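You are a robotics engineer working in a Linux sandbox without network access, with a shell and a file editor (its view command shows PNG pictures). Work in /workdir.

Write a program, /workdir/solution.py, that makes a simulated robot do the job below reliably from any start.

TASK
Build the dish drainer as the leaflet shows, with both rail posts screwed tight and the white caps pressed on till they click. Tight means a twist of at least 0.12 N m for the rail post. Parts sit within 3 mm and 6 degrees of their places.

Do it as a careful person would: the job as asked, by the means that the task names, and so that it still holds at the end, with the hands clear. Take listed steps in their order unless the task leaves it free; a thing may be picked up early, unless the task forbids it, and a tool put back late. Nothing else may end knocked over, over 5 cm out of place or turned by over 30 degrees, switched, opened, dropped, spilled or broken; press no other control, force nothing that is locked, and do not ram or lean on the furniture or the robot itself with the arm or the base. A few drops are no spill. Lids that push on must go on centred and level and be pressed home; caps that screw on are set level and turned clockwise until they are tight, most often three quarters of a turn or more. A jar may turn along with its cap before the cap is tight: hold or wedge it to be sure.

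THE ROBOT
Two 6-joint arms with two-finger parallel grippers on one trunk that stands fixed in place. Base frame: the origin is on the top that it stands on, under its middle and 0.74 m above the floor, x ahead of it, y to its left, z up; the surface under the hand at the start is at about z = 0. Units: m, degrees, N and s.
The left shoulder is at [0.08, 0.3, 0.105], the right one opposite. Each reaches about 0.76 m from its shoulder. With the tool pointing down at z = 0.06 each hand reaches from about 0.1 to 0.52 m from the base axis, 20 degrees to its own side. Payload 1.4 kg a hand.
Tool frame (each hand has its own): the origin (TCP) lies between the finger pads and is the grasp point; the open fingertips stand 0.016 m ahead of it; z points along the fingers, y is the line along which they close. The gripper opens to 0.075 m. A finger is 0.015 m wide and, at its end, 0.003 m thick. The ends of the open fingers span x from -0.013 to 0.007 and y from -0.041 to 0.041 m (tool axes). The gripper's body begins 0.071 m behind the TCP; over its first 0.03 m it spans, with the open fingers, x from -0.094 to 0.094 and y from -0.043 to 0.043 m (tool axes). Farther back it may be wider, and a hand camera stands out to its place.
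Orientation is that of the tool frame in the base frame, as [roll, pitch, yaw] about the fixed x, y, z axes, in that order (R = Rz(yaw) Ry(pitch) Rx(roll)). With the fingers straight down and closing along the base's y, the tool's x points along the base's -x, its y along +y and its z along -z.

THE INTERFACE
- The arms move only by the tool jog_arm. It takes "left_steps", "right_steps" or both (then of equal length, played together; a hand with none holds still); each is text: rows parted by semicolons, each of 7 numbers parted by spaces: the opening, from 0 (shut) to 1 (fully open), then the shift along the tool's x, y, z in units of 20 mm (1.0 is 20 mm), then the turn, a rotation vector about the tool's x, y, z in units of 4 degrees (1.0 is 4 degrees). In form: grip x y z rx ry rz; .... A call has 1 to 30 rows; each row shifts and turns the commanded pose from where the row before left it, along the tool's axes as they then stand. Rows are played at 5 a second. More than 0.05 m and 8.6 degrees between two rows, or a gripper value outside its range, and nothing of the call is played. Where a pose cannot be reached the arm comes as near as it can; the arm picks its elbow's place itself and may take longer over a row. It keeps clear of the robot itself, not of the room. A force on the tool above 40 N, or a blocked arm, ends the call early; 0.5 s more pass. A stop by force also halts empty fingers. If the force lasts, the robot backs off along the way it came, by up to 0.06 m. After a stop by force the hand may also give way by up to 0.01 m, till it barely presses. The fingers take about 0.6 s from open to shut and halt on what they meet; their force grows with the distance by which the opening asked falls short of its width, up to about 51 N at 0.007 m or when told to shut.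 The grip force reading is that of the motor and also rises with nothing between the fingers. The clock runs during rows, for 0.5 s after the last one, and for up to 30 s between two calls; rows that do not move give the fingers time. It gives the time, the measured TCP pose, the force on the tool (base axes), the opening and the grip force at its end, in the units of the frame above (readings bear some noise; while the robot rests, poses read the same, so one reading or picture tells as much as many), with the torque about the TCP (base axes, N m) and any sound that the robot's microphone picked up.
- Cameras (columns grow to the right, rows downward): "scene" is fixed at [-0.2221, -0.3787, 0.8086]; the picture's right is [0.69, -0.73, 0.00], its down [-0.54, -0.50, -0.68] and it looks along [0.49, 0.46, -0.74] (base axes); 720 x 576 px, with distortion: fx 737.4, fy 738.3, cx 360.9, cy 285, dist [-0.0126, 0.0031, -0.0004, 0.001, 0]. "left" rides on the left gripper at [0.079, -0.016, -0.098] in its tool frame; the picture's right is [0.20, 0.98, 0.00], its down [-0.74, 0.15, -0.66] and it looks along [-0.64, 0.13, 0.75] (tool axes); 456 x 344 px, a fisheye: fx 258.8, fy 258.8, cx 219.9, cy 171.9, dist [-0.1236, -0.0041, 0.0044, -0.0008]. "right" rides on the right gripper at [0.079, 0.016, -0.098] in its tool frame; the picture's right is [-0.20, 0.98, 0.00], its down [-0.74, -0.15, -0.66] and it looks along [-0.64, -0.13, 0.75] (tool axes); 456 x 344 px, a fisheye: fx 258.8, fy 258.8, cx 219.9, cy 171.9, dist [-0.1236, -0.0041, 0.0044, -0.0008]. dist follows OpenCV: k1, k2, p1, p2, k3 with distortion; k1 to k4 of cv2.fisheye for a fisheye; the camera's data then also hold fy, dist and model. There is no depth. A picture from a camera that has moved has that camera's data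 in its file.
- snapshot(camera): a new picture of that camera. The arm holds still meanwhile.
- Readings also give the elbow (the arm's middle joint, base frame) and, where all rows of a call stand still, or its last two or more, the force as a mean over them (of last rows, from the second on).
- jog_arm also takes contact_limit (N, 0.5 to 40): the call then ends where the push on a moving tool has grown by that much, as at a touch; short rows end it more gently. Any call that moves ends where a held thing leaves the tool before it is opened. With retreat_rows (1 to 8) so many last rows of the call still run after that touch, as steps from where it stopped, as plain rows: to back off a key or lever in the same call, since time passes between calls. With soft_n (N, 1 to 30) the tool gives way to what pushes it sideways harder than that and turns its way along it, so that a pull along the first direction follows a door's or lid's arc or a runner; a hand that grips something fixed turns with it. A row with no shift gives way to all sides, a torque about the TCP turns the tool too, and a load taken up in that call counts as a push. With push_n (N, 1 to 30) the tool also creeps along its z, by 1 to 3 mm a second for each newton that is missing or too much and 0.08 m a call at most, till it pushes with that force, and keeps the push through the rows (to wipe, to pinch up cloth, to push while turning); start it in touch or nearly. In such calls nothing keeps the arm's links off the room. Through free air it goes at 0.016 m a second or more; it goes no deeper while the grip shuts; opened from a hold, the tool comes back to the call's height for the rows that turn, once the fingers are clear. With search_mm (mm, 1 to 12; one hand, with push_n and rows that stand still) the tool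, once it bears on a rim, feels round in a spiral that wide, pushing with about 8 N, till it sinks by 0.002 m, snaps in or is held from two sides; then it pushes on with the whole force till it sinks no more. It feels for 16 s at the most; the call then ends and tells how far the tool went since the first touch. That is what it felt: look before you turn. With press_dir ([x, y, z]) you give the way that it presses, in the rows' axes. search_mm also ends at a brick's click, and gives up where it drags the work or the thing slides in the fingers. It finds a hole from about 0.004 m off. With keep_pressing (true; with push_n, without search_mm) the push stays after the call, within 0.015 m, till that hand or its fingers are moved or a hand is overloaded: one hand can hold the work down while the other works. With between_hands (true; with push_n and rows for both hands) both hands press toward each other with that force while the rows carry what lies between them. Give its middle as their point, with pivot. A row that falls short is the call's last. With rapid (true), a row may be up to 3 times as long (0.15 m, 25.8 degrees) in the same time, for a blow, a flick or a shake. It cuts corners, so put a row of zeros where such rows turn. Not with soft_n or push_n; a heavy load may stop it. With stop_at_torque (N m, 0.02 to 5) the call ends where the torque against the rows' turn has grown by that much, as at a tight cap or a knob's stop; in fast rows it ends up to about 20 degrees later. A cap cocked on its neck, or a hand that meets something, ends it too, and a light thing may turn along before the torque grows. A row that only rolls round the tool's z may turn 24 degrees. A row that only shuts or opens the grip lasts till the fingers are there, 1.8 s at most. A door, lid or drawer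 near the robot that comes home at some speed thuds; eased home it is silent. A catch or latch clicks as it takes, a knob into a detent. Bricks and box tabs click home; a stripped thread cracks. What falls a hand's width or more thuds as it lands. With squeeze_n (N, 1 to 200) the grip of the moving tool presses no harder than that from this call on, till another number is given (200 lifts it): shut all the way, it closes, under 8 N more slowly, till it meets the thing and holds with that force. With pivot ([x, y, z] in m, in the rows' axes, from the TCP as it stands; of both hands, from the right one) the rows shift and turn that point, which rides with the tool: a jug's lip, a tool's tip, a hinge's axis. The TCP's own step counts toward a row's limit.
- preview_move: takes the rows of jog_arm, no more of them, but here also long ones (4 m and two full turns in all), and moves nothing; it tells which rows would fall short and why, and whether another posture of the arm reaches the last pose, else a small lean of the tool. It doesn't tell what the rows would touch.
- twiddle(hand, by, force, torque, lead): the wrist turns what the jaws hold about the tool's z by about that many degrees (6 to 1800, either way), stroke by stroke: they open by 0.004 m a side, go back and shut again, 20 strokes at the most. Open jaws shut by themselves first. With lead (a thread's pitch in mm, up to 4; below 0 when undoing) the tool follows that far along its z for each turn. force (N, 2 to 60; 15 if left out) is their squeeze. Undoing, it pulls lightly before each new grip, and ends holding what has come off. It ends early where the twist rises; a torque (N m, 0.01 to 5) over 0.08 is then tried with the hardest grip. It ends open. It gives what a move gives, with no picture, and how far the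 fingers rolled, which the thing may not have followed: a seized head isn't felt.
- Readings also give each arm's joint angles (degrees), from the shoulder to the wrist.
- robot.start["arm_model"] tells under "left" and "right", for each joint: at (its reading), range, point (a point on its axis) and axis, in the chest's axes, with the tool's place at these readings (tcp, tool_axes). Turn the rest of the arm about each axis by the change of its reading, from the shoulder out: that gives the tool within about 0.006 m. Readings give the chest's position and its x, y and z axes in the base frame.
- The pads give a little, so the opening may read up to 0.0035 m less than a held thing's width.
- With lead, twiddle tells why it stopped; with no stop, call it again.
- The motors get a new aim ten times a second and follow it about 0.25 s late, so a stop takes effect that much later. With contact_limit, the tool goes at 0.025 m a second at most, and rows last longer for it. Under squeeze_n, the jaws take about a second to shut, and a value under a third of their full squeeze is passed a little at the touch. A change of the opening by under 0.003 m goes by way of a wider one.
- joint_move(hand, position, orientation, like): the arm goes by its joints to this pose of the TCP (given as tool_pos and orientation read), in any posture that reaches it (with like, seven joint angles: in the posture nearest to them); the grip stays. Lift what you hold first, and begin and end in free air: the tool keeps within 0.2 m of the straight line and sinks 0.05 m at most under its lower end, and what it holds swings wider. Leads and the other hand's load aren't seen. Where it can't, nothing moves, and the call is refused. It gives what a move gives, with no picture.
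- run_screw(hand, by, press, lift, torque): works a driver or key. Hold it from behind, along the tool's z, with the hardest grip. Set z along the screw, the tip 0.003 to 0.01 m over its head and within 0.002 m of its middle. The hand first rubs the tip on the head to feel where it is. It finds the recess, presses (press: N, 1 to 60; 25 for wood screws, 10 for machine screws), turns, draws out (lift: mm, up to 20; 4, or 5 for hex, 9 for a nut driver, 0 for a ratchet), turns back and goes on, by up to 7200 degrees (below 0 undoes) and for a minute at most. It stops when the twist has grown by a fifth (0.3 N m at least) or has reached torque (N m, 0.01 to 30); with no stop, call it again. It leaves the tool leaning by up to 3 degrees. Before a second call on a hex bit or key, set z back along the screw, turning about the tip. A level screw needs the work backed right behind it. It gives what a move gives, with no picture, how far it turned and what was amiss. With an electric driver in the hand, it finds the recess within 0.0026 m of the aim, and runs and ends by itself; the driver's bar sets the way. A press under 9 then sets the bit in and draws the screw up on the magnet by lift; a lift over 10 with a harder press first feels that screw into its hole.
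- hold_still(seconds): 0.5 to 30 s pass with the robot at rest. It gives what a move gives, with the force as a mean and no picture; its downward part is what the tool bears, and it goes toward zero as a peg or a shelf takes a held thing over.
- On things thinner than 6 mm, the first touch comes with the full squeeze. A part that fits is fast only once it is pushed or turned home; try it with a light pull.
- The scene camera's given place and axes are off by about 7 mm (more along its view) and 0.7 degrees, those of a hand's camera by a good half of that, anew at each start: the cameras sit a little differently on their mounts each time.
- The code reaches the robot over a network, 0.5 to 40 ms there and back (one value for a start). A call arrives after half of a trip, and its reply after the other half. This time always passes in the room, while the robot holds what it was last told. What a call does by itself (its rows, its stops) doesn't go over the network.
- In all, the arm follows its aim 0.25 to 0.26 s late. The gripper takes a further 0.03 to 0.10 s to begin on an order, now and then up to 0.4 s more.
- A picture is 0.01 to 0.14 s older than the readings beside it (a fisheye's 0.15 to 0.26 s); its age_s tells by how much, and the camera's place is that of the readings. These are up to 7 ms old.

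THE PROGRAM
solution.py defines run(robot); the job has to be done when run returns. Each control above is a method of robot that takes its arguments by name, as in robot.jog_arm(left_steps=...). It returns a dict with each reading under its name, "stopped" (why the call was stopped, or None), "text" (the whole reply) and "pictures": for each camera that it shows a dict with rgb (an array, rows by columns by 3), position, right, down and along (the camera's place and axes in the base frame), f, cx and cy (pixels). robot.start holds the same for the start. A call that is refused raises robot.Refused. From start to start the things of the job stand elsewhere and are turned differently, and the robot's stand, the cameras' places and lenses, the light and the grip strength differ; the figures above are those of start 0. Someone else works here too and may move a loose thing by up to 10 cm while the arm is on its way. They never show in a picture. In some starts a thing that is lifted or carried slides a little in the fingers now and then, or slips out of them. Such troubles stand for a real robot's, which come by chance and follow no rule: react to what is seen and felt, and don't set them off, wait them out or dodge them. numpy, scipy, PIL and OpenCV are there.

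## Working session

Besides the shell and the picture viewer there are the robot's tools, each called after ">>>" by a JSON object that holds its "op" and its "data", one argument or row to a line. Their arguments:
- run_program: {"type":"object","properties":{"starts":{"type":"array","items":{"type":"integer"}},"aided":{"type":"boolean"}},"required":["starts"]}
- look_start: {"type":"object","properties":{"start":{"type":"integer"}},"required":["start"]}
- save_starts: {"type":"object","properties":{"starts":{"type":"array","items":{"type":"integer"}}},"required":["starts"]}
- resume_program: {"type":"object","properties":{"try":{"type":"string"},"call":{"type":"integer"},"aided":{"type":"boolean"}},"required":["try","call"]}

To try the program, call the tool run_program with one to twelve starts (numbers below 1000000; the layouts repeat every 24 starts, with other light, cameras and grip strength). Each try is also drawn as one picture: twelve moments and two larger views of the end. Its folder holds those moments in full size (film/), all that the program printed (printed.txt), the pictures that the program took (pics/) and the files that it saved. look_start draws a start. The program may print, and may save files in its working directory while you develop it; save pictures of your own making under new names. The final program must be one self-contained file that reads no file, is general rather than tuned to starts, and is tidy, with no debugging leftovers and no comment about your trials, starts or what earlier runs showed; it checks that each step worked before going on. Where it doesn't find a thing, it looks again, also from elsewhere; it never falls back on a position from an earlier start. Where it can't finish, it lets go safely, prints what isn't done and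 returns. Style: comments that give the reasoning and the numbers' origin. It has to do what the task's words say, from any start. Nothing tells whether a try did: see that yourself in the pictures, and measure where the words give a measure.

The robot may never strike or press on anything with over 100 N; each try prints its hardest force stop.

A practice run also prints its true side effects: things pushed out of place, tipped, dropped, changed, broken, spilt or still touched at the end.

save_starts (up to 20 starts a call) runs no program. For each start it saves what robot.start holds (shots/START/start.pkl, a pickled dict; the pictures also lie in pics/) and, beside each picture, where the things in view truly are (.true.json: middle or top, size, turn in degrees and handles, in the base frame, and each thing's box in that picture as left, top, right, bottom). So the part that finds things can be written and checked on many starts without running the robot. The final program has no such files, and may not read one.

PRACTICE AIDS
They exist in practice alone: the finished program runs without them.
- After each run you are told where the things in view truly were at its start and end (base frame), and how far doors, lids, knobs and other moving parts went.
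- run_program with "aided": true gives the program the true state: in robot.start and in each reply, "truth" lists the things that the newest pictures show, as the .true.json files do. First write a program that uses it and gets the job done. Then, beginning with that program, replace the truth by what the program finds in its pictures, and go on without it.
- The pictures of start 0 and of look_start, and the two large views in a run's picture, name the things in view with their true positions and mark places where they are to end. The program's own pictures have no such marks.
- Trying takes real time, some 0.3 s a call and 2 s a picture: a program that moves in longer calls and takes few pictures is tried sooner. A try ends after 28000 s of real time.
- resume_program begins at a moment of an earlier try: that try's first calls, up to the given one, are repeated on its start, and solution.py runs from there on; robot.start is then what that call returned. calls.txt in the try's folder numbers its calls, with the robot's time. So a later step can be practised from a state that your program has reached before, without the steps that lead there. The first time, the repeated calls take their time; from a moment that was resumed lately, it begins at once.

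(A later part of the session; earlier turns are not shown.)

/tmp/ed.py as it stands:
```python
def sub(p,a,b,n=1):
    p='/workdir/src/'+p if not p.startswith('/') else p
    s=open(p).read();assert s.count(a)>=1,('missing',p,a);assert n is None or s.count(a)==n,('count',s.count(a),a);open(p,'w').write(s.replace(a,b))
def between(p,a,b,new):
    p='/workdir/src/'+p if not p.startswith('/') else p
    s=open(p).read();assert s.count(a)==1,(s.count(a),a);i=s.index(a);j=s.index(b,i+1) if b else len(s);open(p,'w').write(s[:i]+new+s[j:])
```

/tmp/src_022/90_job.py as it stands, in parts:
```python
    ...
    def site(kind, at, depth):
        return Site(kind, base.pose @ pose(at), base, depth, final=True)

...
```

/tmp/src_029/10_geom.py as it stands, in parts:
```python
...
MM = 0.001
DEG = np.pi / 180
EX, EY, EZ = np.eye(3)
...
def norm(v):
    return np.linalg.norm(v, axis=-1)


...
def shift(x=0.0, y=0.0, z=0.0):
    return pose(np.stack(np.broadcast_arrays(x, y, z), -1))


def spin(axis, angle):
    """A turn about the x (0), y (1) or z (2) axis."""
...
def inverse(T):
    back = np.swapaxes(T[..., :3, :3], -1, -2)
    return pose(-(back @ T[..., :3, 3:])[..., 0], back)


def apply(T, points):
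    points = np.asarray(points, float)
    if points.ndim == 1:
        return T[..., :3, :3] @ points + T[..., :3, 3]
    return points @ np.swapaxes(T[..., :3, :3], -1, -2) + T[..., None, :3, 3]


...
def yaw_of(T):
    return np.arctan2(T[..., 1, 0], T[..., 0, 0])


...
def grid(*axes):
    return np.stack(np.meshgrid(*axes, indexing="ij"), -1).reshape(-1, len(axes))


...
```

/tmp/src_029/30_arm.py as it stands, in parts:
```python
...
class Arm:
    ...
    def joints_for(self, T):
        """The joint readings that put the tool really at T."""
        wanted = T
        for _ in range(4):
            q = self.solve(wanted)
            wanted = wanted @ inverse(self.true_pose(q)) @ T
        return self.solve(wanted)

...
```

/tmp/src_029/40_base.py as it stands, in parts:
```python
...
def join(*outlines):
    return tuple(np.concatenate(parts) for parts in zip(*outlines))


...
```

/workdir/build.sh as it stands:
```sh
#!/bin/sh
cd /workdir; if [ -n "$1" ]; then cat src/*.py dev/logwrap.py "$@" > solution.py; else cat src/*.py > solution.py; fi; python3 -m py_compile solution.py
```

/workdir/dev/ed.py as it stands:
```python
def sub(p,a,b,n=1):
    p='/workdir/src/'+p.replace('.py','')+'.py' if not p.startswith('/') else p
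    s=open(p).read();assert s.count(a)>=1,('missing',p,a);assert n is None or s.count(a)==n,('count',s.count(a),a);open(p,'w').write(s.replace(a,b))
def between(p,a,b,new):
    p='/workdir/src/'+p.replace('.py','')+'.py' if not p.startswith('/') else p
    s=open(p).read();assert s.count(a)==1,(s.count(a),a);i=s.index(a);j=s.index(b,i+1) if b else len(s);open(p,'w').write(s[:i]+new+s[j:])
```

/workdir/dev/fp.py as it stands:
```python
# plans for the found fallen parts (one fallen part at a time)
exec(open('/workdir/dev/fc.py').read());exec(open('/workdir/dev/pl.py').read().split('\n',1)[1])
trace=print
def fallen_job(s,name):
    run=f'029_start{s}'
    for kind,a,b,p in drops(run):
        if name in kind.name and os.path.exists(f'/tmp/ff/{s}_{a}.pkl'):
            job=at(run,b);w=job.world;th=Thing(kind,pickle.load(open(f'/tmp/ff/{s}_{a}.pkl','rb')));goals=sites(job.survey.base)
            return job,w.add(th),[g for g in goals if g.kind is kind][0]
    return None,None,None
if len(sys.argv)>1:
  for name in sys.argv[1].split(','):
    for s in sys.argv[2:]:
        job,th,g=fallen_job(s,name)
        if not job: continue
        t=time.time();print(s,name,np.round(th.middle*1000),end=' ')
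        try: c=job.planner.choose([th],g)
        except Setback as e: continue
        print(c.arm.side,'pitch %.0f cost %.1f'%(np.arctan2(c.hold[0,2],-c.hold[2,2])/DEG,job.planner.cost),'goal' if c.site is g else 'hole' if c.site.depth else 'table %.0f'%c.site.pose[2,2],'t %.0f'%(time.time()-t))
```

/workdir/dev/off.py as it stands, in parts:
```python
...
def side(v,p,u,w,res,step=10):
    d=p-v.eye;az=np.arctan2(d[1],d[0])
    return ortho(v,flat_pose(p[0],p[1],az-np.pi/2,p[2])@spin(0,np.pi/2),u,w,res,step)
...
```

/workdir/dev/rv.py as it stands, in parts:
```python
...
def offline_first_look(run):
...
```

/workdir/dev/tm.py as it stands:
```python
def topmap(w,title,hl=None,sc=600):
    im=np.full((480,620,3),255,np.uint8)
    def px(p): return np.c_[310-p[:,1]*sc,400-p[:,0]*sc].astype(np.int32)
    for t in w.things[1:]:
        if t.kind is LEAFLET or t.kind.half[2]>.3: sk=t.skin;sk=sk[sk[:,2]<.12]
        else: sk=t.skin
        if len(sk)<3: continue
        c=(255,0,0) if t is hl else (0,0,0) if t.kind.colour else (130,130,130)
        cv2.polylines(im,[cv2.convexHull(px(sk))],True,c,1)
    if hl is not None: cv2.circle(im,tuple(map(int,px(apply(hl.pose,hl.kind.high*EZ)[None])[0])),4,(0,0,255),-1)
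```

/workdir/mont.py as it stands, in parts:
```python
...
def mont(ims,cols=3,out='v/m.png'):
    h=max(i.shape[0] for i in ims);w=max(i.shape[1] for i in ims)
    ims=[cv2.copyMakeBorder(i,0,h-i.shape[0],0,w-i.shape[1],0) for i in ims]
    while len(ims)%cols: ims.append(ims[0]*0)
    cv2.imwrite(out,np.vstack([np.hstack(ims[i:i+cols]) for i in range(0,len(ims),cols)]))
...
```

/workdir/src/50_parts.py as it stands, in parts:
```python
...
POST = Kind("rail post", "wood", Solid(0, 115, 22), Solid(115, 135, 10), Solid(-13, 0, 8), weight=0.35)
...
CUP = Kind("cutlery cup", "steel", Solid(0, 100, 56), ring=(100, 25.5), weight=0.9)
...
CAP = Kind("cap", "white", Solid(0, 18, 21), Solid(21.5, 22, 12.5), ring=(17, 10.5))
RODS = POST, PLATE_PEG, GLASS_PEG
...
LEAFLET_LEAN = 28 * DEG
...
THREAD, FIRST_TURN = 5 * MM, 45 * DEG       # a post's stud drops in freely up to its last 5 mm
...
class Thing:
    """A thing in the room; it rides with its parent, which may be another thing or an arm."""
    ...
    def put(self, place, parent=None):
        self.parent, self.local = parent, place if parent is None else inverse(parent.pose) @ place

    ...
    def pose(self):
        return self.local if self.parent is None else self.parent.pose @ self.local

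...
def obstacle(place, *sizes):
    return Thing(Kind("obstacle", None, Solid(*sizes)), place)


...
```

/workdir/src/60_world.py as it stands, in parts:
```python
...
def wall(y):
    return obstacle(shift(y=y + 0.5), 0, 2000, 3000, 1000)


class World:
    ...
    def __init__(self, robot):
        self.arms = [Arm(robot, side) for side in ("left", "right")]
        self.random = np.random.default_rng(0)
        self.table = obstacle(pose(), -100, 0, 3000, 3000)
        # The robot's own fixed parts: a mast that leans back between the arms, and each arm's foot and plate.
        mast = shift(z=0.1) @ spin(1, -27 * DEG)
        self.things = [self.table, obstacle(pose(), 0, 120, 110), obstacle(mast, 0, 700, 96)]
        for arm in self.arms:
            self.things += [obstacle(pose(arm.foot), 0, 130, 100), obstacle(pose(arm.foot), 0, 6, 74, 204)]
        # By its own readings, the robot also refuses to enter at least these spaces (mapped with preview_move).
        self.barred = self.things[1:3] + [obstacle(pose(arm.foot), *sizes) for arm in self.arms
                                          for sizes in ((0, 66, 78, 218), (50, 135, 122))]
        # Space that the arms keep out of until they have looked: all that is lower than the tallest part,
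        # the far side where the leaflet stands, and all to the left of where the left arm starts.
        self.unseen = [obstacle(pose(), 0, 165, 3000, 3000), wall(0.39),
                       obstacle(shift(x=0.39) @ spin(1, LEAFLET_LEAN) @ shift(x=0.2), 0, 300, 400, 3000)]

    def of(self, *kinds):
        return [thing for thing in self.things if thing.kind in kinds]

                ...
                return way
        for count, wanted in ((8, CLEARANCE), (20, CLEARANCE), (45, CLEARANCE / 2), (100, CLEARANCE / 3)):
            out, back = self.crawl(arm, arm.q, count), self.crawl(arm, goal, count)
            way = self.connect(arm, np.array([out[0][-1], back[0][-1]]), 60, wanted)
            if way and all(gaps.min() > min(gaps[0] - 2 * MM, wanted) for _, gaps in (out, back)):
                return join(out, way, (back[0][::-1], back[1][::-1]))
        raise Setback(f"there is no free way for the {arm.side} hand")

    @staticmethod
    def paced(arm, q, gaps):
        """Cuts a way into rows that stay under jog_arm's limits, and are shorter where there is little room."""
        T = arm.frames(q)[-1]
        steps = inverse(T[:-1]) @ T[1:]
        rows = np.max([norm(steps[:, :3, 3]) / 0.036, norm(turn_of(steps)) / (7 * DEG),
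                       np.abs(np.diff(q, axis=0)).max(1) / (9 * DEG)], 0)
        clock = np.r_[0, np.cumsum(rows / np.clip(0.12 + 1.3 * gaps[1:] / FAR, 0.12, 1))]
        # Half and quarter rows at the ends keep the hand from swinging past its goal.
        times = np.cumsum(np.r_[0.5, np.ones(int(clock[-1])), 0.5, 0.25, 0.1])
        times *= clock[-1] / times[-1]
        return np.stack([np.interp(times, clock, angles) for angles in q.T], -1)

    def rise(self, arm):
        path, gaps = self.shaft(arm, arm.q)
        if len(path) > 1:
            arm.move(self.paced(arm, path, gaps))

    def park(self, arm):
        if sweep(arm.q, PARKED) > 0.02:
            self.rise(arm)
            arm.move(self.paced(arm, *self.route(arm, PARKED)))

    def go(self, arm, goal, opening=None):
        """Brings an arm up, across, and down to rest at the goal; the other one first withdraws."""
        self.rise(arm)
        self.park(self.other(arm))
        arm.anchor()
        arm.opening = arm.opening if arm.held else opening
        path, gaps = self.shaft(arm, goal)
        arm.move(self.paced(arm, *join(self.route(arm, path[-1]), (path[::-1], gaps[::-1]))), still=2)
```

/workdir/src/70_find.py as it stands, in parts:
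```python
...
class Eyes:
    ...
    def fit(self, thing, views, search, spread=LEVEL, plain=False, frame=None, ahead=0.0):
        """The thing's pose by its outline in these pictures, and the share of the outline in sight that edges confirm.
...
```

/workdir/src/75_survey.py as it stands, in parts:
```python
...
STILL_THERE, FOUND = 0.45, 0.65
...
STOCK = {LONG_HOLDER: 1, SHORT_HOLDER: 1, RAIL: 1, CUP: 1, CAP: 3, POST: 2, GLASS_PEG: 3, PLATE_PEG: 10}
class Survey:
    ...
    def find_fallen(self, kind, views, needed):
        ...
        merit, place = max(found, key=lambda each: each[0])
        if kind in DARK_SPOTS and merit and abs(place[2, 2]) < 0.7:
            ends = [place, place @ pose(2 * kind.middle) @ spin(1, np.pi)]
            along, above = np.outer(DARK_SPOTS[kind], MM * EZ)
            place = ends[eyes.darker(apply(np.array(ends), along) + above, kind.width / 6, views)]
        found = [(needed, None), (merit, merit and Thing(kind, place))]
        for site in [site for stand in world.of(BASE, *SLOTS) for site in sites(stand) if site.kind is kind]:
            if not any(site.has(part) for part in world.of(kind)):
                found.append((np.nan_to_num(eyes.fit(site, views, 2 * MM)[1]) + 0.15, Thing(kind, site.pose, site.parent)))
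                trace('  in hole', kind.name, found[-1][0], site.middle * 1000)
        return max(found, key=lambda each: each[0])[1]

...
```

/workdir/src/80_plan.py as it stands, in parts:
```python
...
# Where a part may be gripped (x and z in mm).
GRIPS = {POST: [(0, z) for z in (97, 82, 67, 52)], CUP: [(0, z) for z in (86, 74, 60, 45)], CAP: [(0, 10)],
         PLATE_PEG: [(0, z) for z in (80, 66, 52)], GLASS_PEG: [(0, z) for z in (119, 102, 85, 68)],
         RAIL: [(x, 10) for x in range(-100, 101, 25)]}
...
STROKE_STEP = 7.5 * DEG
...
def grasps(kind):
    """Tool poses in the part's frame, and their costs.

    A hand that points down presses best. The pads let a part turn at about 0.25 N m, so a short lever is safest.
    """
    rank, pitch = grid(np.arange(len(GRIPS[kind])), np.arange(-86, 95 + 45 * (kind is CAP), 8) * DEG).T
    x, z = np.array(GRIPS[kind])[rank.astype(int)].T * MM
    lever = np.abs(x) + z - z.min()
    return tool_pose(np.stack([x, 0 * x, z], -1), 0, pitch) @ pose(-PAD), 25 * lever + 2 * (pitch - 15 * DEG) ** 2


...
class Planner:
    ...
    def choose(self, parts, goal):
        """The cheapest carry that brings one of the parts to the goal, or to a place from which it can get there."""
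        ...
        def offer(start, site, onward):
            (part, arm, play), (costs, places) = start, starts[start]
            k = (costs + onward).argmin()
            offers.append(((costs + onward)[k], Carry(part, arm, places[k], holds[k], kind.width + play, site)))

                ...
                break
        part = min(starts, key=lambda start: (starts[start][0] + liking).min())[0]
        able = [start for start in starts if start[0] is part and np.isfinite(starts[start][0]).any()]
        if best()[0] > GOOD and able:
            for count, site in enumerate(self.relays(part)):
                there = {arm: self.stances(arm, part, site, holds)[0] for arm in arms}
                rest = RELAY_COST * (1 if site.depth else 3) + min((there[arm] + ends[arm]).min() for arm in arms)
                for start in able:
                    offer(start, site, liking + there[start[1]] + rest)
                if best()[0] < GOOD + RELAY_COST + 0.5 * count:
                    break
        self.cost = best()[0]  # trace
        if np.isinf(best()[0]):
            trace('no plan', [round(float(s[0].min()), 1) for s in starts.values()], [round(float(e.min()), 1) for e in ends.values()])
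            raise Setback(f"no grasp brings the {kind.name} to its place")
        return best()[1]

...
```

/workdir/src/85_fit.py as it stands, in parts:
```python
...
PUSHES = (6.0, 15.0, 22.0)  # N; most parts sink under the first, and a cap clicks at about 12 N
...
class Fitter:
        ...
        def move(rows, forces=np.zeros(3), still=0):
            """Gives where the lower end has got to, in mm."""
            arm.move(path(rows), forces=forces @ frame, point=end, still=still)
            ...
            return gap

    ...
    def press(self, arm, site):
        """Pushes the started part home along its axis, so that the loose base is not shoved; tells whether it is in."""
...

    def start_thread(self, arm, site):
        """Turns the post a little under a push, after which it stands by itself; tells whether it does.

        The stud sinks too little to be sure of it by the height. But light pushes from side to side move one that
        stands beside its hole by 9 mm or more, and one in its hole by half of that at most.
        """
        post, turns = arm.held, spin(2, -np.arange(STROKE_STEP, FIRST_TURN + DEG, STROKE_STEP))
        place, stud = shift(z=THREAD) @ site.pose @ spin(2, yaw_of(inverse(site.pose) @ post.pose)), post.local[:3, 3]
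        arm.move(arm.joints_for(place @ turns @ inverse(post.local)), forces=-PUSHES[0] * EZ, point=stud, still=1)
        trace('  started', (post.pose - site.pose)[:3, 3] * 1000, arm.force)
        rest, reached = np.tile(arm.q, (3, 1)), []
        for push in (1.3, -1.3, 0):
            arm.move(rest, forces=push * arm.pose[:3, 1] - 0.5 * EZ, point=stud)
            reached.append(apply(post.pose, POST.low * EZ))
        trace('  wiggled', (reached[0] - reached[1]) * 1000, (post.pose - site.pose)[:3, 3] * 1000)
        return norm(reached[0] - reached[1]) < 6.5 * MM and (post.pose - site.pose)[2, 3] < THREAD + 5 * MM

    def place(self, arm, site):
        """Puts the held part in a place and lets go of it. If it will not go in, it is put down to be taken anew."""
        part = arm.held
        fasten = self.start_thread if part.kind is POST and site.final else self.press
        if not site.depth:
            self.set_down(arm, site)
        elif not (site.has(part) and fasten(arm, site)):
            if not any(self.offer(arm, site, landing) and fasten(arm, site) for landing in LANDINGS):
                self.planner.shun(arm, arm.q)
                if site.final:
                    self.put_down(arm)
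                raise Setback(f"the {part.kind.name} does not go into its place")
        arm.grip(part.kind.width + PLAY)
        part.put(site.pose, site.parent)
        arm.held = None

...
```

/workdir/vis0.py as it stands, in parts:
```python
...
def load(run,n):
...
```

View /workdir/v/m.png

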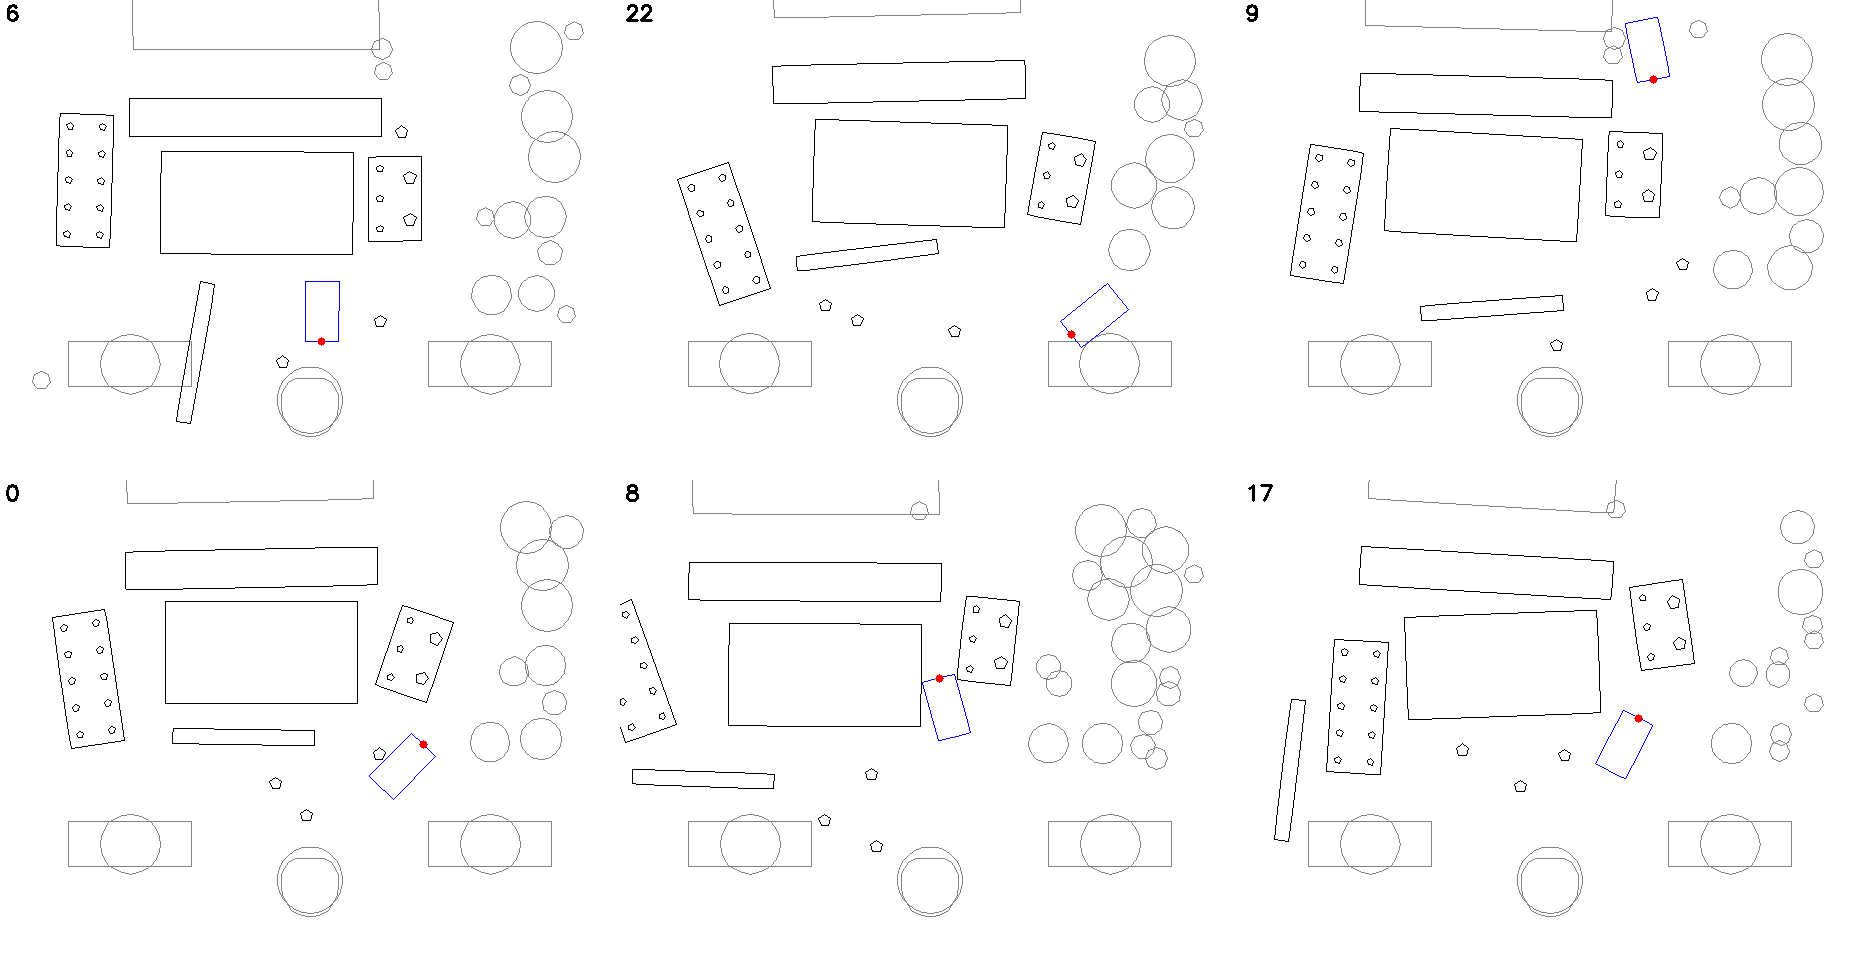

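```bash
cd /workdir && python3 - <<'E'
exec(open('/workdir/dev/ed.py').read())
sub('80_plan',"CUP: [(0, z) for z in (86, 74, 60, 45)]","CUP: [(0, z) for z in (86, 74, 50, 26)]")
sub('80_plan',"""    rank, pitch = grid(np.arange(len(GRIPS[kind])), np.arange(-86, 95 + 45 * (kind is CAP), 8) * DEG).T
""","""    pitches = np.arange(-134, 140, 8) if kind in (CUP, CAP) else np.arange(-86, 95, 8)
    rank, pitch = grid(np.arange(len(GRIPS[kind])), pitches * DEG).T
""")
sub('80_plan',"offer(start, site, liking + there[start[1]] + rest)","offer(start, site, (liking if site.depth else np.minimum(liking, 3)) + there[start[1]] + rest)")
between('85_fit',"    def start_thread(self","    def place(self",'''    @staticmethod
    def caught(arm):
        """Whether the held rod's lower end is in a hole. Its height does not prove that, as it may have slid in the jaws.

        Light pushes from side to side move an end that stands beside its hole by 9 mm or more, else by half of that at most.
        """
        part, rest, reached = arm.held, np.tile(arm.q, (3, 1)), []
        for push in (1.3, -1.3, 0):
            arm.move(rest, forces=push * arm.pose[:3, 1] - 0.5 * EZ, point=part.local[:3, 3])
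            reached.append(apply(part.pose, part.kind.low * EZ))
        trace('  wiggled', part.kind.name, norm(reached[0] - reached[1]) * 1000)
        return norm(reached[0] - reached[1]) < 6.5 * MM

    def start_thread(self, arm, site):
        """Turns the post a little under a push, after which it stands by itself; tells whether it is low enough for that."""
        post, turns = arm.held, spin(2, -np.arange(STROKE_STEP, FIRST_TURN + DEG, STROKE_STEP))
        place, stud = shift(z=THREAD) @ site.pose @ spin(2, yaw_of(inverse(site.pose) @ post.pose)), post.local[:3, 3]
        arm.move(arm.joints_for(place @ turns @ inverse(post.local)), forces=-PUSHES[0] * EZ, point=stud, still=1)
        trace('  started', (post.pose - site.pose)[:3, 3] * 1000, arm.force)
        return (post.pose - site.pose)[2, 3] < THREAD + 5 * MM

    def fasten(self, arm, site):
        """Makes a started part safe to let go of; tells whether it is."""
        kind = arm.held.kind
        home = self.start_thread(arm, site) if kind is POST and site.final else self.press(arm, site)
        return home and (kind not in RODS or not site.final or self.caught(arm))

''')
sub('85_fit',"""        fasten = self.start_thread if part.kind is POST and site.final else self.press
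""","")
sub('85_fit',"and fasten(arm, site)","and self.fasten(arm, site)",2)
E
./build.sh dev/d1.py; (OMP_NUM_THREADS=1 python3 dev/fp.py cup 6 22 9 0 &  OMP_NUM_THREADS=1 python3 dev/fp.py cup 8 17 13; wait); cat src/70_find.py
```

```text
6 cup [147. -20.  28.] right pitch -94 cost 12.4 table 0 t 4
22 cup [ 141. -274.   28.] no plan [inf, inf, inf, inf] [0.7, 1.2]
9 cup [ 583. -162.   28.] no plan [inf, inf, inf, inf] [0.8, 0.8]
0 cup [ 189. -154.   28.] right pitch 114 cost 12.4 table 0 t 3
8 cup [287. -28.  28.] right pitch 114 cost 13.0 table 0 t 4
17 cup [ 226. -124.   28.] right pitch 74 cost 12.5 table 0 t 3
13 cup [ 422. -280.   28.] right pitch 90 cost 15.2 table 0 t 5


# ---------------------------------------------------------------- looking

LOOK_OPENING = 30 * MM
# The part of the table that the hands can work on, and the grain of maps of it.
WORK_AREA, CELL = np.array([(-0.15, 0.63), (-0.45, 0.63)]), 2.5 * MM
TABLE_EDGE = -0.11      # x; the floor, which has the colour of the parts, shows a little behind the robot
# How far a thing may be from where it is expected: shifts, then turns, in base axes.
LEVEL = np.array([10 * MM, 10 * MM, 0.3 * MM, 0.2 * DEG, 0.2 * DEG, 5 * DEG])
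STANDING = np.array([MM, MM, 0.3 * MM, 0.7 * DEG, 0.7 * DEG, 0.1 * DEG])
SLANTING = np.array([10 * MM, 10 * MM, 6 * MM, 8 * DEG, 8 * DEG, 8 * DEG])


class Eyes:
    """Chooses where to look from, keeps the pictures, and finds things in them."""

    def __init__(self, world, pictures):
        self.world, self.views, self.calibration = world, [], None
        self.stances, self.windows, self.grey = {}, {}, {}
        for arm in world.arms:
            q = world.random.uniform([-110, -45, 35, -10, -55, -105], [110, 60, 150, 82, 55, 105], (40000, 6)) * DEG
            q = q[(arm.frames(q)[-1] @ arm.mount)[:, 2, 2] < -0.45]
            centres, radii = arm.balls(q, LOOK_OPENING)
            self.stances[arm] = q[(world.distances(centres, world.unseen, 0.1) - radii).min(1) > CLEARANCE + 5 * MM]
            self.windows[arm] = arm.view(pictures[arm.side], LOOK_OPENING)

    def look(self, arm):
        view = arm.look()
        view.limbs = limbs(self.world.other(arm)) + limbs(arm, arm.q)[:2]
        self.views = self.views[-40:] + [view]
        return view

    def prospect(self, arm, q, points):
        """How well (0 to 1) each point shows from these joints. What stands in the way counts for a single stance."""
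        camera, window = arm.true_pose(q) @ arm.mount, self.windows[arm]
        local, eye = apply(inverse(camera), points), camera[..., :3, 3]
        # From 0.25 m straight above, a pixel is about a millimetre, which is enough for any part.
        sharpness = 0.25 ** 2 * (eye[..., 2:] - points[:, 2]) / norm(local) ** 3
        quality = np.sqrt(np.clip(sharpness, 0, 1)) * window.shows(window.lens(local))
        if q.ndim == 1:
            things = self.world.things + limbs(self.world.other(arm))
            quality *= self.world.depths(eye, unit(points - eye), things) > norm(local) - 0.025
        return quality

    def tour(self, points, count, known=(), arm=None):
        """Takes the pictures that add most to the known ones about the points, from stances unlike recent ones."""
        arms = [arm] if arm else [arm for arm in self.world.arms if not arm.held]
        need, chosen, offers = np.ones(len(points)), {arm: [] for arm in arms}, {}
        for view in known:
            need *= 1 - 0.65 * self.prospect(view.arm, view.q, points)
        for arm in arms:
            q = self.stances[arm]
            q = q[self.world.clearance(arm, q) > CLEARANCE + 5 * MM]
            offers[arm] = q, self.prospect(arm, q, points)
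        for _ in range(count):
            ranked = []
            for arm, (q, quality) in offers.items():
                earlier = np.array([PARKED] + chosen[arm] + [view.q for view in self.views[-20:] if view.arm is arm])
                novelty = np.minimum(sweep(q[:, None], earlier).min(1) / 0.18, 1)
                for k in np.argsort(-novelty * (quality @ need))[:12]:
                    shown = self.prospect(arm, q[k], points)
                    ranked.append((novelty[k] * shown @ need, arm, q[k], shown))
            _, arm, q, shown = max(ranked, key=lambda offer: offer[0])
            chosen[arm].append(q)
            need *= 1 - 0.65 * shown
        views = []
        for arm, stances in sorted(chosen.items(), key=lambda each: -sweep(each[0].q, PARKED)):
            while stances:
                self.world.go(arm, stances.pop(sweep(np.array(stances), arm.q).argmin()), LOOK_OPENING)
                views.append(self.look(arm))
        return views

    def calibrate(self, views):
        """Learns the arms' errors and the base's place from those pictures that show its pattern of holes."""
        sightings = [(view, *match_holes(view)) for view in views]
        sightings = sorted([(view, inverse(view.pose) @ T, T, count) for view, T, count in sightings if count >= 7],
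                           key=lambda sighting: -sighting[3])

        def agreeing(place):
            return [s for s in sightings if norm(apply(s[2], HOLES) - apply(place, HOLES)).max() < 0.08]

        if not sightings:
            return 0
        sightings = max((agreeing(s[2]) for s in sightings), key=len)
        if self.calibration is None:
            self.calibration = Calibration(self.world.arms, sightings[0][2])
        for view, relative, _, _ in sightings:
            self.calibration.update(view, *fit_board(view, view.pose @ relative)[:2])
        for view in self.views:
            view.pose = view.arm.true_pose(view.q) @ view.arm.mount
        return len(sightings)

    def balance(self):
        """Takes each camera's colour of the grey table, which fills most of the space near the robot."""
        points = grid(np.arange(0, 0.25, 0.01), np.arange(-0.2, 0.2, 0.01), [0.0])
        for arm in self.world.arms:
            spots = [(view, view.project(points)) for view in self.views if view.arm is arm]
            self.grey[arm] = np.median(np.concatenate([sample(v.smooth, at)[v.shows(at)] for v, at in spots]), 0)

    def shades(self, view):
        """Red, green and blue as logarithms of ratios to the table's grey; their differences do not change with the light."""
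        return cv2.split(np.log((view.smooth + 4) / (self.grey[view.arm] + 4)).astype(np.float32))

    def likeness(self, view, colour):
        """How much each pixel has a colour, from 0 to 1.

        Red over blue is about 0.5 on both woods, 0.13 on paper and 0.05 on the caps; green over red is 0.2 on the holders.
        """
        (red, green, blue), patch = self.shades(view), np.ones((5, 5))
        if colour in ("wood", "dark wood"):
            return ramp(red - blue, 0.12, 0.45)
        if colour == "green":
            return ramp(green - red, 0.03, 0.16) * ramp(green - blue, 0.02, 0.08)
        if colour == "white":
            return ramp(blue, -0.4, 0.8)
        if colour == "steel":
            return ramp(green - cv2.erode(green, patch), 0.1, 0.5) * ramp(green, -0.9, -0.4) * ramp(red - blue, 0.35, 0.2)
        busy = ramp(cv2.morphologyEx(green, cv2.MORPH_GRADIENT, patch), 0.12, 0.25)
        other = np.maximum(busy, ramp(green, -0.8, -1.1)) * ramp(np.abs(red - green), 0.15, 0.08)
        return cv2.morphologyEx(other, cv2.MORPH_CLOSE, np.ones((13, 13)))

    def novelty(self, view, colour):
        """How much each pixel looks like a fallen part, and unlike the bare ground; not a number where there is no such."""
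        world, (base,) = self.world, self.world.of(BASE)
        rays = view.rays(grid(*[np.arange(1, size, 3) for size in view.size]))
        ground, board = [view.eye + rays * (z - view.eye[2]) / np.minimum(rays[:, 2:], -1e-3) for z in (0, BOARD[2])]
        # Wood and white also stand out on the holders and on the robot's plates.
        others = [thing for thing in world.things if thing not in (world.table, base)
                  and (colour == "steel" or thing.kind in GRIPS or thing.kind.half[2] > BASE.half[2])]
        free, board = np.isinf(world.depths(view.eye, rays, others + view.limbs, 3 * MM)), apply(inverse(base.pose), board)
        plain = np.isinf(world.depths(view.eye, rays, [base] + world.unseen, 3 * MM)) & (ground[:, 0] > TABLE_EDGE)
        wooden = ((np.abs(board[:, :2]) < BASE.half[:2] - 3 * MM).all(1) & (norm(board[:, None] - HOLES).min(1) > 10 * MM)
                  & (np.abs(norm(board - RECESS) - RECESS_RADIUS + 4 * MM) > 8 * MM))
        plain, wooden = [view.open * cv2.resize((free & mask).reshape(view.size[0] // 3, -1).T.astype(np.float32), view.size)
                         for mask in (plain, wooden)]
        red, green, _ = self.shades(view)
        on_plain = on_wood = self.likeness(view, "anything" if colour == "steel" else colour)
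        if colour == "wood":
            # On its own kind of wood, a round part is a bright ridge between shadows.
            on_wood = 5 * (green - cv2.GaussianBlur(green * wooden, (0, 0), 8) / (cv2.GaussianBlur(wooden, (0, 0), 8) + 1e-3))
        elif colour == "dark wood":
            on_wood = ramp(red - green - np.sum((red - green) * wooden) / (wooden.sum() + 1), 0.01, 0.07)
        elif colour == "steel":
            on_wood = 1 - self.likeness(view, "wood")
        return np.where(plain > 0.5, on_plain, np.where(wooden > 0.5, np.clip(on_wood, -0.7, 0.7), np.nan))

    def in_sight(self, view, points, ignore=(), swell=1.5 * MM):
        things = [thing for thing in self.world.things if thing is not self.world.table and thing not in ignore]
        depths = self.world.depths(view.eye, unit(points - view.eye), things + view.limbs, swell)
        return view.shows(view.project(points)) & (depths > norm(points - view.eye))

    def darker(self, points, size, views):
        """Which of the points has the darkest spot within a patch of this size round it."""
        total = np.zeros(len(points))
        for view in views:
            scale = view.focal[0] / norm(points[0] - view.eye)
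            if self.in_sight(view, points).all():
                total += scale * sample(cv2.erode(self.shades(view)[0], np.ones([int(size * scale) | 1] * 2)), view.project(points))
        trace('  darker', total / 1000)
        return total.argmin()

    def top_view(self, images, z):
        """A map of the work area at height z, as the mean of an image for each view."""
        xs, ys = [np.arange(low, high, 4 * CELL) + 1.5 * CELL for low, high in WORK_AREA]
        points, total, weights = grid(xs, ys, [z]), 0, 0.05

        def fine(values):
            return cv2.resize(values.reshape(len(xs), len(ys), -1).astype(np.float32), None, fx=4, fy=4)

        for view, image in images.items():
            rays, pixels = points - view.eye, view.project(points)
            weight = np.clip(0.25 ** 2 * -rays[:, 2] / norm(rays) ** 3, 0, 1) * view.shows(pixels)
            weight[weight > 0] *= self.in_sight(view, points[weight > 0], swell=4 * MM)
            values = cv2.remap(image, fine(pixels), None, cv2.INTER_LINEAR)
            total, weights = total + fine(weight) * np.nan_to_num(values), weights + fine(weight) * np.isfinite(values)
        return total / weights

    def guesses(self, kind, rest, images, count):
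        """The likeliest poses of a thing that rests so: its cross-section is slid and turned over the top view."""
        middle, standing = apply(rest, kind.middle)[2], kind.round and abs(rest[2, 2]) > 0.9
        picture = self.top_view(images, middle + (0.97 * kind.half[2] if standing else 0.5 * kind.half[1] * kind.round))
        cells = int(norm(kind.half) / CELL) + 5
        section = grid(*[np.arange(-cells, cells + 1) * CELL] * 2, [middle])
        yaws, scores = np.arange(0, 1 if standing else 180, 4) * DEG, []
        for yaw in yaws:
            distance = kind.solids[0].distance(apply(inverse(spin(2, yaw) @ rest), section)).reshape(2 * cells + 1, -1)
            if kind is CUP and standing:
                distance = np.abs(distance + MM) - 3 * MM
            inside, band = distance < 0, (distance > 2 * MM) & (distance < 10 * MM)
            kernel = inside / inside.sum() - band / band.sum()
            scores.append(cv2.filter2D(picture, -1, kernel, borderType=cv2.BORDER_REPLICATE))
        best, turns, found = np.max(scores, 0), np.argmax(scores, 0), []
        for _ in range(count):
            i, j = np.unravel_index(best.argmax(), best.shape)
            found.append((best[i, j], flat_pose(*(WORK_AREA[:, 0] + np.array([i, j]) * CELL), yaws[turns[i, j]]) @ rest))
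            cv2.circle(best, (int(j), int(i)), int(max(kind.half.max(), 0.018) / CELL), -1.0, -1)
        return [(score, place) for score, place in found if score > 0.14]

    def fit(self, thing, views, search, spread=LEVEL, plain=False, frame=None, ahead=0.0):
        """The thing's pose by its outline in these pictures, and the share of the outline in sight that edges confirm.

        It is searched so far along x and y round its expected place, or round a point ahead of that along x.
        A frame gives other axes, and another pivot, for the search and the spread. With plain, edges of any colour count.
        Out of sight, the share is not a number.
        """
        T, kind, jobs = thing.pose, thing.kind, []
        for view in views:
            # Colour is no help with steel, nor with wood in front of the wooden base.
            backed = np.isfinite(self.world.depths(view.eye, unit(thing.middle - view.eye), self.world.of(BASE)))
            colourless = plain or kind is CUP or (kind is not BASE and "wood" in kind.colour and backed)
            outline = kind.outline(T, view.eye, colourless)
            usable = self.in_sight(view, outline[0], [thing])
            if usable.mean() > 0.2:
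                jobs.append((view, [part[usable] for part in outline], None if colourless else self.likeness(view, kind.colour)))
        if not jobs:
            return T, np.nan
        if frame is None:
            frame = pose(T[:3, 3] if abs(T[2, 2]) > 0.8 else thing.middle)
        search = np.broadcast_to(search, 2)
        pitch = max(1.2 * MM, np.sqrt(search.prod()) / 18)
        steps = grid(*[np.linspace(-1, 1, 2 * max(int(far / pitch), 1) + 1) for far in search])
        shifts = steps * search + [ahead, 0]
        scores = sum(contrast(view, outline, shifts @ frame[:3, :2].T, likeness) for view, outline, likeness in jobs)
        start = np.r_[shifts[(scores - 0.15 * np.abs(scores) * norm(shifts / search)).argmax()], np.zeros(4)]

        def moved(x):
            return frame @ nudge(x) @ inverse(frame)

        # Each picture's own pose is good to a millimetre or two, which limits its say among several. A single
        # picture is the hand's own, and then the thing is wanted where that hand will find it.
        doubt = np.array([1.2 * MM] * 3 + [0.4 * DEG] * 3)
        loose = norm(np.c_[spread, doubt, start / 3])
        weights, total, confirmed = np.diag(np.hypot(spread, start / 3) ** -2), 0, 0
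        for view, outline, likeness in jobs:
            x, information, hits = fit_edges(view, lambda y: placed(moved(y), outline), loose, likeness, start=start)
            weight = np.linalg.solve(np.eye(6) + information * doubt ** 2, information) * (hits.sum() / (len(hits) + 3)) ** 2
            weights, total, confirmed = weights + weight, total + weight @ x, confirmed + hits.sum()
        if len(jobs) > 1:
            x = np.linalg.solve(weights, total)
        return moved(x) @ T, confirmed / (3 + sum(len(job[1][0]) for job in jobs))
```

```bash
cd /workdir && cat dev/rv.py && cat > dev/fq.py <<'E'
# chains of relays for fallen parts
import sys;A=sys.argv;sys.argv=A[:1]
exec(open('/workdir/dev/fp.py').read())
for name in A[1].split(','):
  for s in A[2:]:
    job,th,g=fallen_job(s,name)
    if not job: continue
    out=[]
    for k in range(5):
        try: c=job.planner.choose([th],g)
        except Setback: out.append('none');break
        out.append('%s p%.0f c%.1f %s'%(c.arm.side[0],np.arctan2(c.hold[0,2],-c.hold[2,2])/DEG,job.planner.cost,'goal' if c.site is g else 'hole' if c.site.depth else 'table%.0f'%c.site.pose[2,2]))
        if c.site is g: break
        th.put(c.site.pose,c.site.parent)
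    print(s,name,' | '.join(out))
E
(OMP_NUM_THREADS=1 python3 dev/fq.py cup 6 0 8 &  OMP_NUM_THREADS=1 python3 dev/fq.py cup 17 13; wait)
```

```text
# offline: rebuild views from a log.  V=log_views(job,log,a,b)
def log_views(job,log,a,b):
    out=[]
    for i,(n,kw,r) in enumerate(log[:b+1]):
        if isinstance(r,str) or i==0: continue
        if 'left_tool_pos' in r and n!='snapshot':
            for arm in job.world.arms: arm.note(r)
        if n=='snapshot' and i>=a:
            arm=job.world.arms[kw['camera']=='right'];v=arm.view(unpack(r)['pictures'][arm.side],arm.width);v.limbs=limbs(job.world.other(arm))+limbs(arm,arm.q)[:2];v.call=i;out.append(v)
    return out
def offline_first_look(run):
    log=load_log(rundir(run));job=Job(Logged(None,log));V=log_views(job,log,0,120)
    def tour(points,count,known=(),arm=None):
        vs=[V.pop(0) for _ in range(min(count,len(V)))]
        for v in vs: v.pose=v.arm.true_pose(v.q)@v.arm.mount
        job.eyes.views=job.eyes.views+vs;return vs or job.eyes.views
    job.eyes.tour=tour
    for a in job.world.arms: a.move=lambda *x,**k:None
    job.survey.first_look();return job
import io,contextlib
def before_stock(r):
    class Stop(Exception): pass
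    def ts(s,views): G['s']=s,views;raise Stop
    old=Survey.take_stock;Survey.take_stock=ts
    try:
        with contextlib.redirect_stdout(io.StringIO()): offline_first_look(r)
    except Stop: pass
    Survey.take_stock=old;return G['s']
def fallen_case(run,state,a,b,kind,near):
    log=load_log(rundir(run));job=Job(Logged(None,log));restore(job,run,state);V=log_views(job,log,a,b)
    w=job.world;w.things.remove(min(w.of(kind),key=lambda t:norm(t.middle[:2]-near)))
    return job,V
17 cup r p74 c12.5 table0 | r p58 c4.8 goal
13 cup r p90 c15.2 table0 | l p-46 c5.0 goal
6 cup r p-94 c12.4 table0 | r p-46 c5.6 goal
0 cup r p114 c12.4 table0 | l p58 c4.6 goal
8 cup r p114 c13.0 table0 | l p-46 c5.5 goal
```

```bash
cd /workdir && cat > /tmp/a.py <<'E'
exec(open('/workdir/dev/fc.py').read());exec(open('/workdir/dev/tm.py').read())
trace=lambda *a:None
job=offline_first_look('027_start20')
w=job.world
for t in w.things:
    if t.kind.colour and not t.parent: print(t.kind.name,np.round(t.middle*1000),np.round(t.pose[:3,2],2))
print({k.name:len(w.of(k)) for k in STOCK})
mont([topmap(w,'20')],1)
E
time python3 /tmp/a.py 2>&1 | tail -30
```

```text
base [306.  62.  14.] [0. 0. 1.]
leaflet [505.  17. 132.] [ 0.47 -0.    0.88]
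holder of the plate pegs [357. 343.  11.] [ 0. -0.  1.]
holder of the posts [ 214. -234.   11.] [0. 0. 1.]
cloth rail [162.  83.   8.] [-0.  0.  1.]
cutlery cup [  50. -112.   50.] [-0. -0.  1.]
cap [ 149. -127.    9.] [-0.  0.  1.]
cap [113. 204.   9.] [-0.  0.  1.]
cap [ 416. -255.    9.] [-0.  0.  1.]
{'holder of the plate pegs': 1, 'holder of the posts': 1, 'cloth rail': 1, 'cutlery cup': 1, 'cap': 3, 'rail post': 0, 'glass peg': 0, 'plate peg': 10}
Traceback (most recent call last):
  File "/tmp/a.py", line 8, in <module>
    mont([topmap(w,'20')],1)
    ~~~~^^^^^^^^^^^^^^^^^^^^
  File "/workdir/mont.py", line 3, in mont
    h=max(i.shape[0] for i in ims);w=max(i.shape[1] for i in ims)
  File "/workdir/mont.py", line 3, in <genexpr>
    h=max(i.shape[0] for i in ims);w=max(i.shape[1] for i in ims)
          ^^^^^^^
AttributeError: 'NoneType' object has no attribute 'shape'
real	0m22.953s
user	0m23.446s
sys	0m0.525s
```

```bash
cd /workdir && echo "    cv2.putText(im,title,(5,20),0,.7,(0,0,0),2);return im" >> dev/tm.py; sed -i 's/^trace=lambda.*/trace=print;np.set_printoptions(precision=2,suppress=True)/' /tmp/a.py; echo "
print(len(job.eyes.views));crops(job.eyes.views,[.22,-.25,.02],n=4,half=130,sc=1.6)" >> /tmp/a.py; python3 /tmp/a.py 2>&1 | grep -E "fallen|in hole|^[0-9]" | cut -c1-120; python3 - <<'E'
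import json,glob
for t in json.load(open(glob.glob('/workdir/shots/20/pics/*scene.true.json')[0])):
    if isinstance(t,dict) and ('post' in t['name'] or 'glass' in t['name']): print({k:t[k] for k in t if k in('name','centre','middle','yaw','tilt')})
E
```

```text
  in hole rail post 0.24315866084425036 [393.03 186.37  85.5 ]
  in hole rail post 0.29840182648401825 [364.99 -11.66  85.5 ]
  in hole rail post 0.17459016393442622 [ 251.25 -212.91   79.59]
  in hole rail post 0.27692307692307694 [ 181.7  -204.95   79.62]
  in hole glass peg 0.5341698841698842 [311.53  -4.09  77.5 ]
  in hole glass peg 0.6118556701030928 [237.27   6.42  77.5 ]
  in hole glass peg 0.5929065743944637 [228.16 -57.94  77.5 ]
  in hole glass peg 0.2409090909090909 [ 260.46 -264.29   73.6 ]
  in hole glass peg 0.21790123456790123 [ 210.79 -258.61   73.62]
  in hole glass peg 0.15 [ 161.11 -252.92   73.64]
  in hole rail post 0.3242354031510658 [393.03 186.37  85.5 ]
  in hole rail post 0.31438356164383563 [364.99 -11.66  85.5 ]
  in hole rail post 0.1934782608695652 [ 251.25 -212.91   79.59]
  in hole rail post 0.2380503144654088 [ 181.7  -204.95   79.62]
  in hole glass peg 0.5319628647214854 [311.53  -4.09  77.5 ]
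  in hole glass peg 0.6188346883468835 [237.27   6.42  77.5 ]
  in hole glass peg 0.5735976789168279 [228.16 -57.94  77.5 ]
  in hole glass peg 0.1998220640569395 [ 260.46 -264.29   73.6 ]
  in hole glass peg 0.2019031141868512 [ 210.79 -258.61   73.62]
  in hole glass peg 0.19281345565749236 [ 161.11 -252.92   73.64]
30
```

View /workdir/v/m.png

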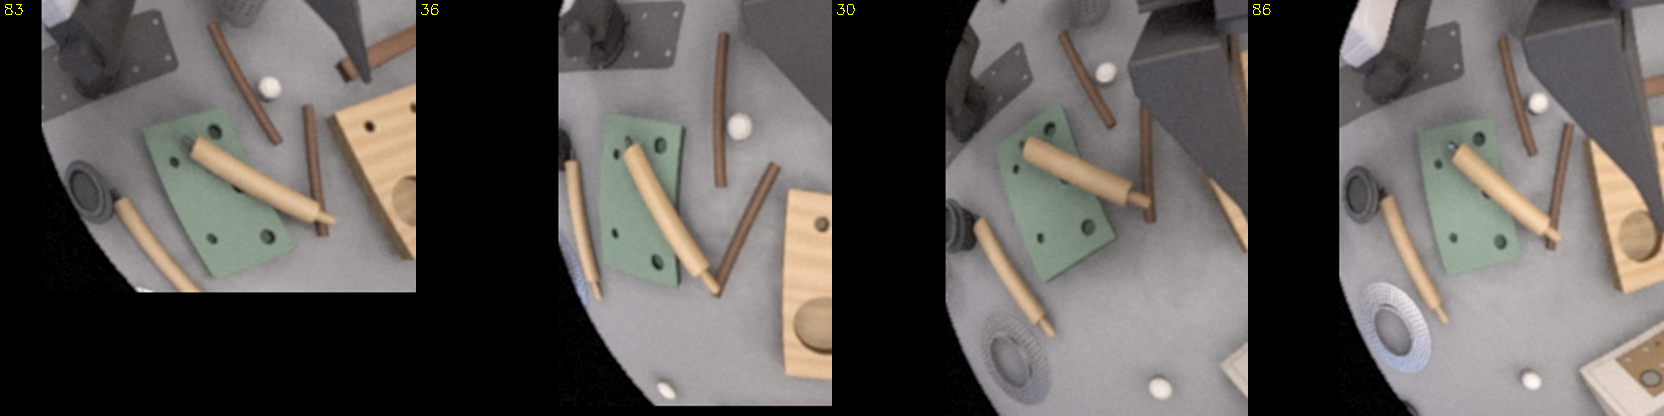

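```bash
cd /workdir && python3 - <<'E'
exec(open('/workdir/dev/ed.py').read())
sub('60_world',"""        self.unseen = [obstacle(pose(), 0, 165, 3000, 3000), wall(0.39),
                       obstacle(shift(x=0.39) @ spin(1, LEAFLET_LEAN) @ shift(x=0.2), 0, 300, 400, 3000)]""",
"""        self.unseen = [obstacle(pose(), 0, 165, 3000, 3000),
                       obstacle(shift(x=0.39) @ spin(1, LEAFLET_LEAN) @ shift(x=0.2), 0, 300, 400, 3000), wall(0.39)]""")
sub('70_find',"[base] + world.unseen, 3","[base, world.unseen[-1]], 3")
sub('70_find',"SLANTING = np.array([10 * MM, 10 * MM, 6 * MM, 8 * DEG, 8 * DEG, 8 * DEG])\n","")
sub('75_survey',"""                found.append((np.nan_to_num(eyes.fit(site, views, 2 * MM)[1]) + 0.15, Thing(kind, site.pose, site.parent)))
                trace('  in hole', kind.name, found[-1][0], site.middle * 1000)""",
"""                support = eyes.fit(site, views, 2 * MM)[1]
                found.append((support + 0.15 if support > FOUND else 0, Thing(kind, site.pose, site.parent)))
                trace('  in hole', kind.name, support, site.middle * 1000)""")
E
./build.sh dev/d1.py; sed -i '$d' /tmp/a.py; python3 /tmp/a.py 2>&1 | grep -E "fallen|^[0-9{]|^rail post|^glass" | cut -c1-120; head -c 600 shots/20/pics/000_scene.true.json
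```

```text
  fallen 0.59 0.68 0 0 [ 242.03 -321.75   11.01] [0.99 0.11 0.  ]
  fallen 0.72 0.70 0.014 0 [ 219.75 -199.61   33.04] [ 0.82  0.57 -0.  ]
  fallen 0.61 0.70 0.028 0 [ 219.75 -199.61   33.04] [ 0.82  0.57 -0.  ]
  fallen 0.59 0.68 0 0 [ 242.03 -321.75   11.01] [0.99 0.11 0.  ]
  fallen 0.31 0.22 0 0 [ 293.62 -313.34   11.01] [ 0.99  0.11 -0.  ]
  fallen 0.58 0.96 0 0 [ 131.8  -147.79    5.94] [1.   0.04 0.  ]
  fallen 0.31 0.66 0.028 0 [ 237.17 -126.25   27.42] [ 0.83 -0.47  0.3 ]
  fallen 0.41 0.66 0.014 0 [ 237.17 -126.25   27.42] [ 0.83 -0.47  0.3 ]
  fallen 0.31 0.66 0.028 0 [ 237.17 -126.25   27.42] [ 0.83 -0.47  0.3 ]
  fallen 0.26 0.38 0 0 [186.43 -99.23   6.04] [ 0.87 -0.5   0.  ]
  fallen 0.31 0.73 0.014 0 [ 236.39 -129.67   27.05] [ 0.81 -0.5   0.3 ]
  fallen 0.21 0.72 0.028 0 [ 236.29 -129.63   27.1 ] [ 0.81 -0.5   0.3 ]
  fallen 0.16 0.68 0 0 [-129.97 -228.22    6.07] [0.97 0.24 0.  ]
rail post [ 220. -200.   33.] [ 0.82  0.57 -0.  ]
rail post [ 242. -322.   11.] [0.99 0.11 0.  ]
glass peg [ 132. -148.    6.] [1.   0.04 0.  ]
glass peg [ 236. -130.   27.] [ 0.81 -0.5   0.3 ]
glass peg [-130. -228.    6.] [0.97 0.24 0.  ]
{'holder of the plate pegs': 1, 'holder of the posts': 1, 'cloth rail': 1, 'cutlery cup': 1, 'cap': 3, 'rail post': 2, '
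{"time_s": 0.0, "things": [{"name": "drainer base", "centre": [0.302, 0.064, 0.014], "size": [0.32, 0.17, 0.028], "yaw": -97.0, "tilt": 0, "foot_top_z": [0.0, 0.028], "box": [276, 246, 420, 333]}, {"name": "plate peg", "centre": [0.267, 0.387, 0.054], "size": [0.012, 0.012, 0.095], "yaw": -100.0, "tilt": 0, "foot_top_z": [0.006, 0.101], "box": [235, 209, 244, 247]}, {"name": "plate peg", "centre": [0.311, 0.379, 0.054], "size": [0.012, 0.012, 0.095], "yaw": -100.0, "tilt": 0, "foot_top_z": [0.006, 0.101], "box": [254, 206, 262, 243]}, {"name": "plate peg", "centre": [0.355, 0.371, 0.054], "siz
```

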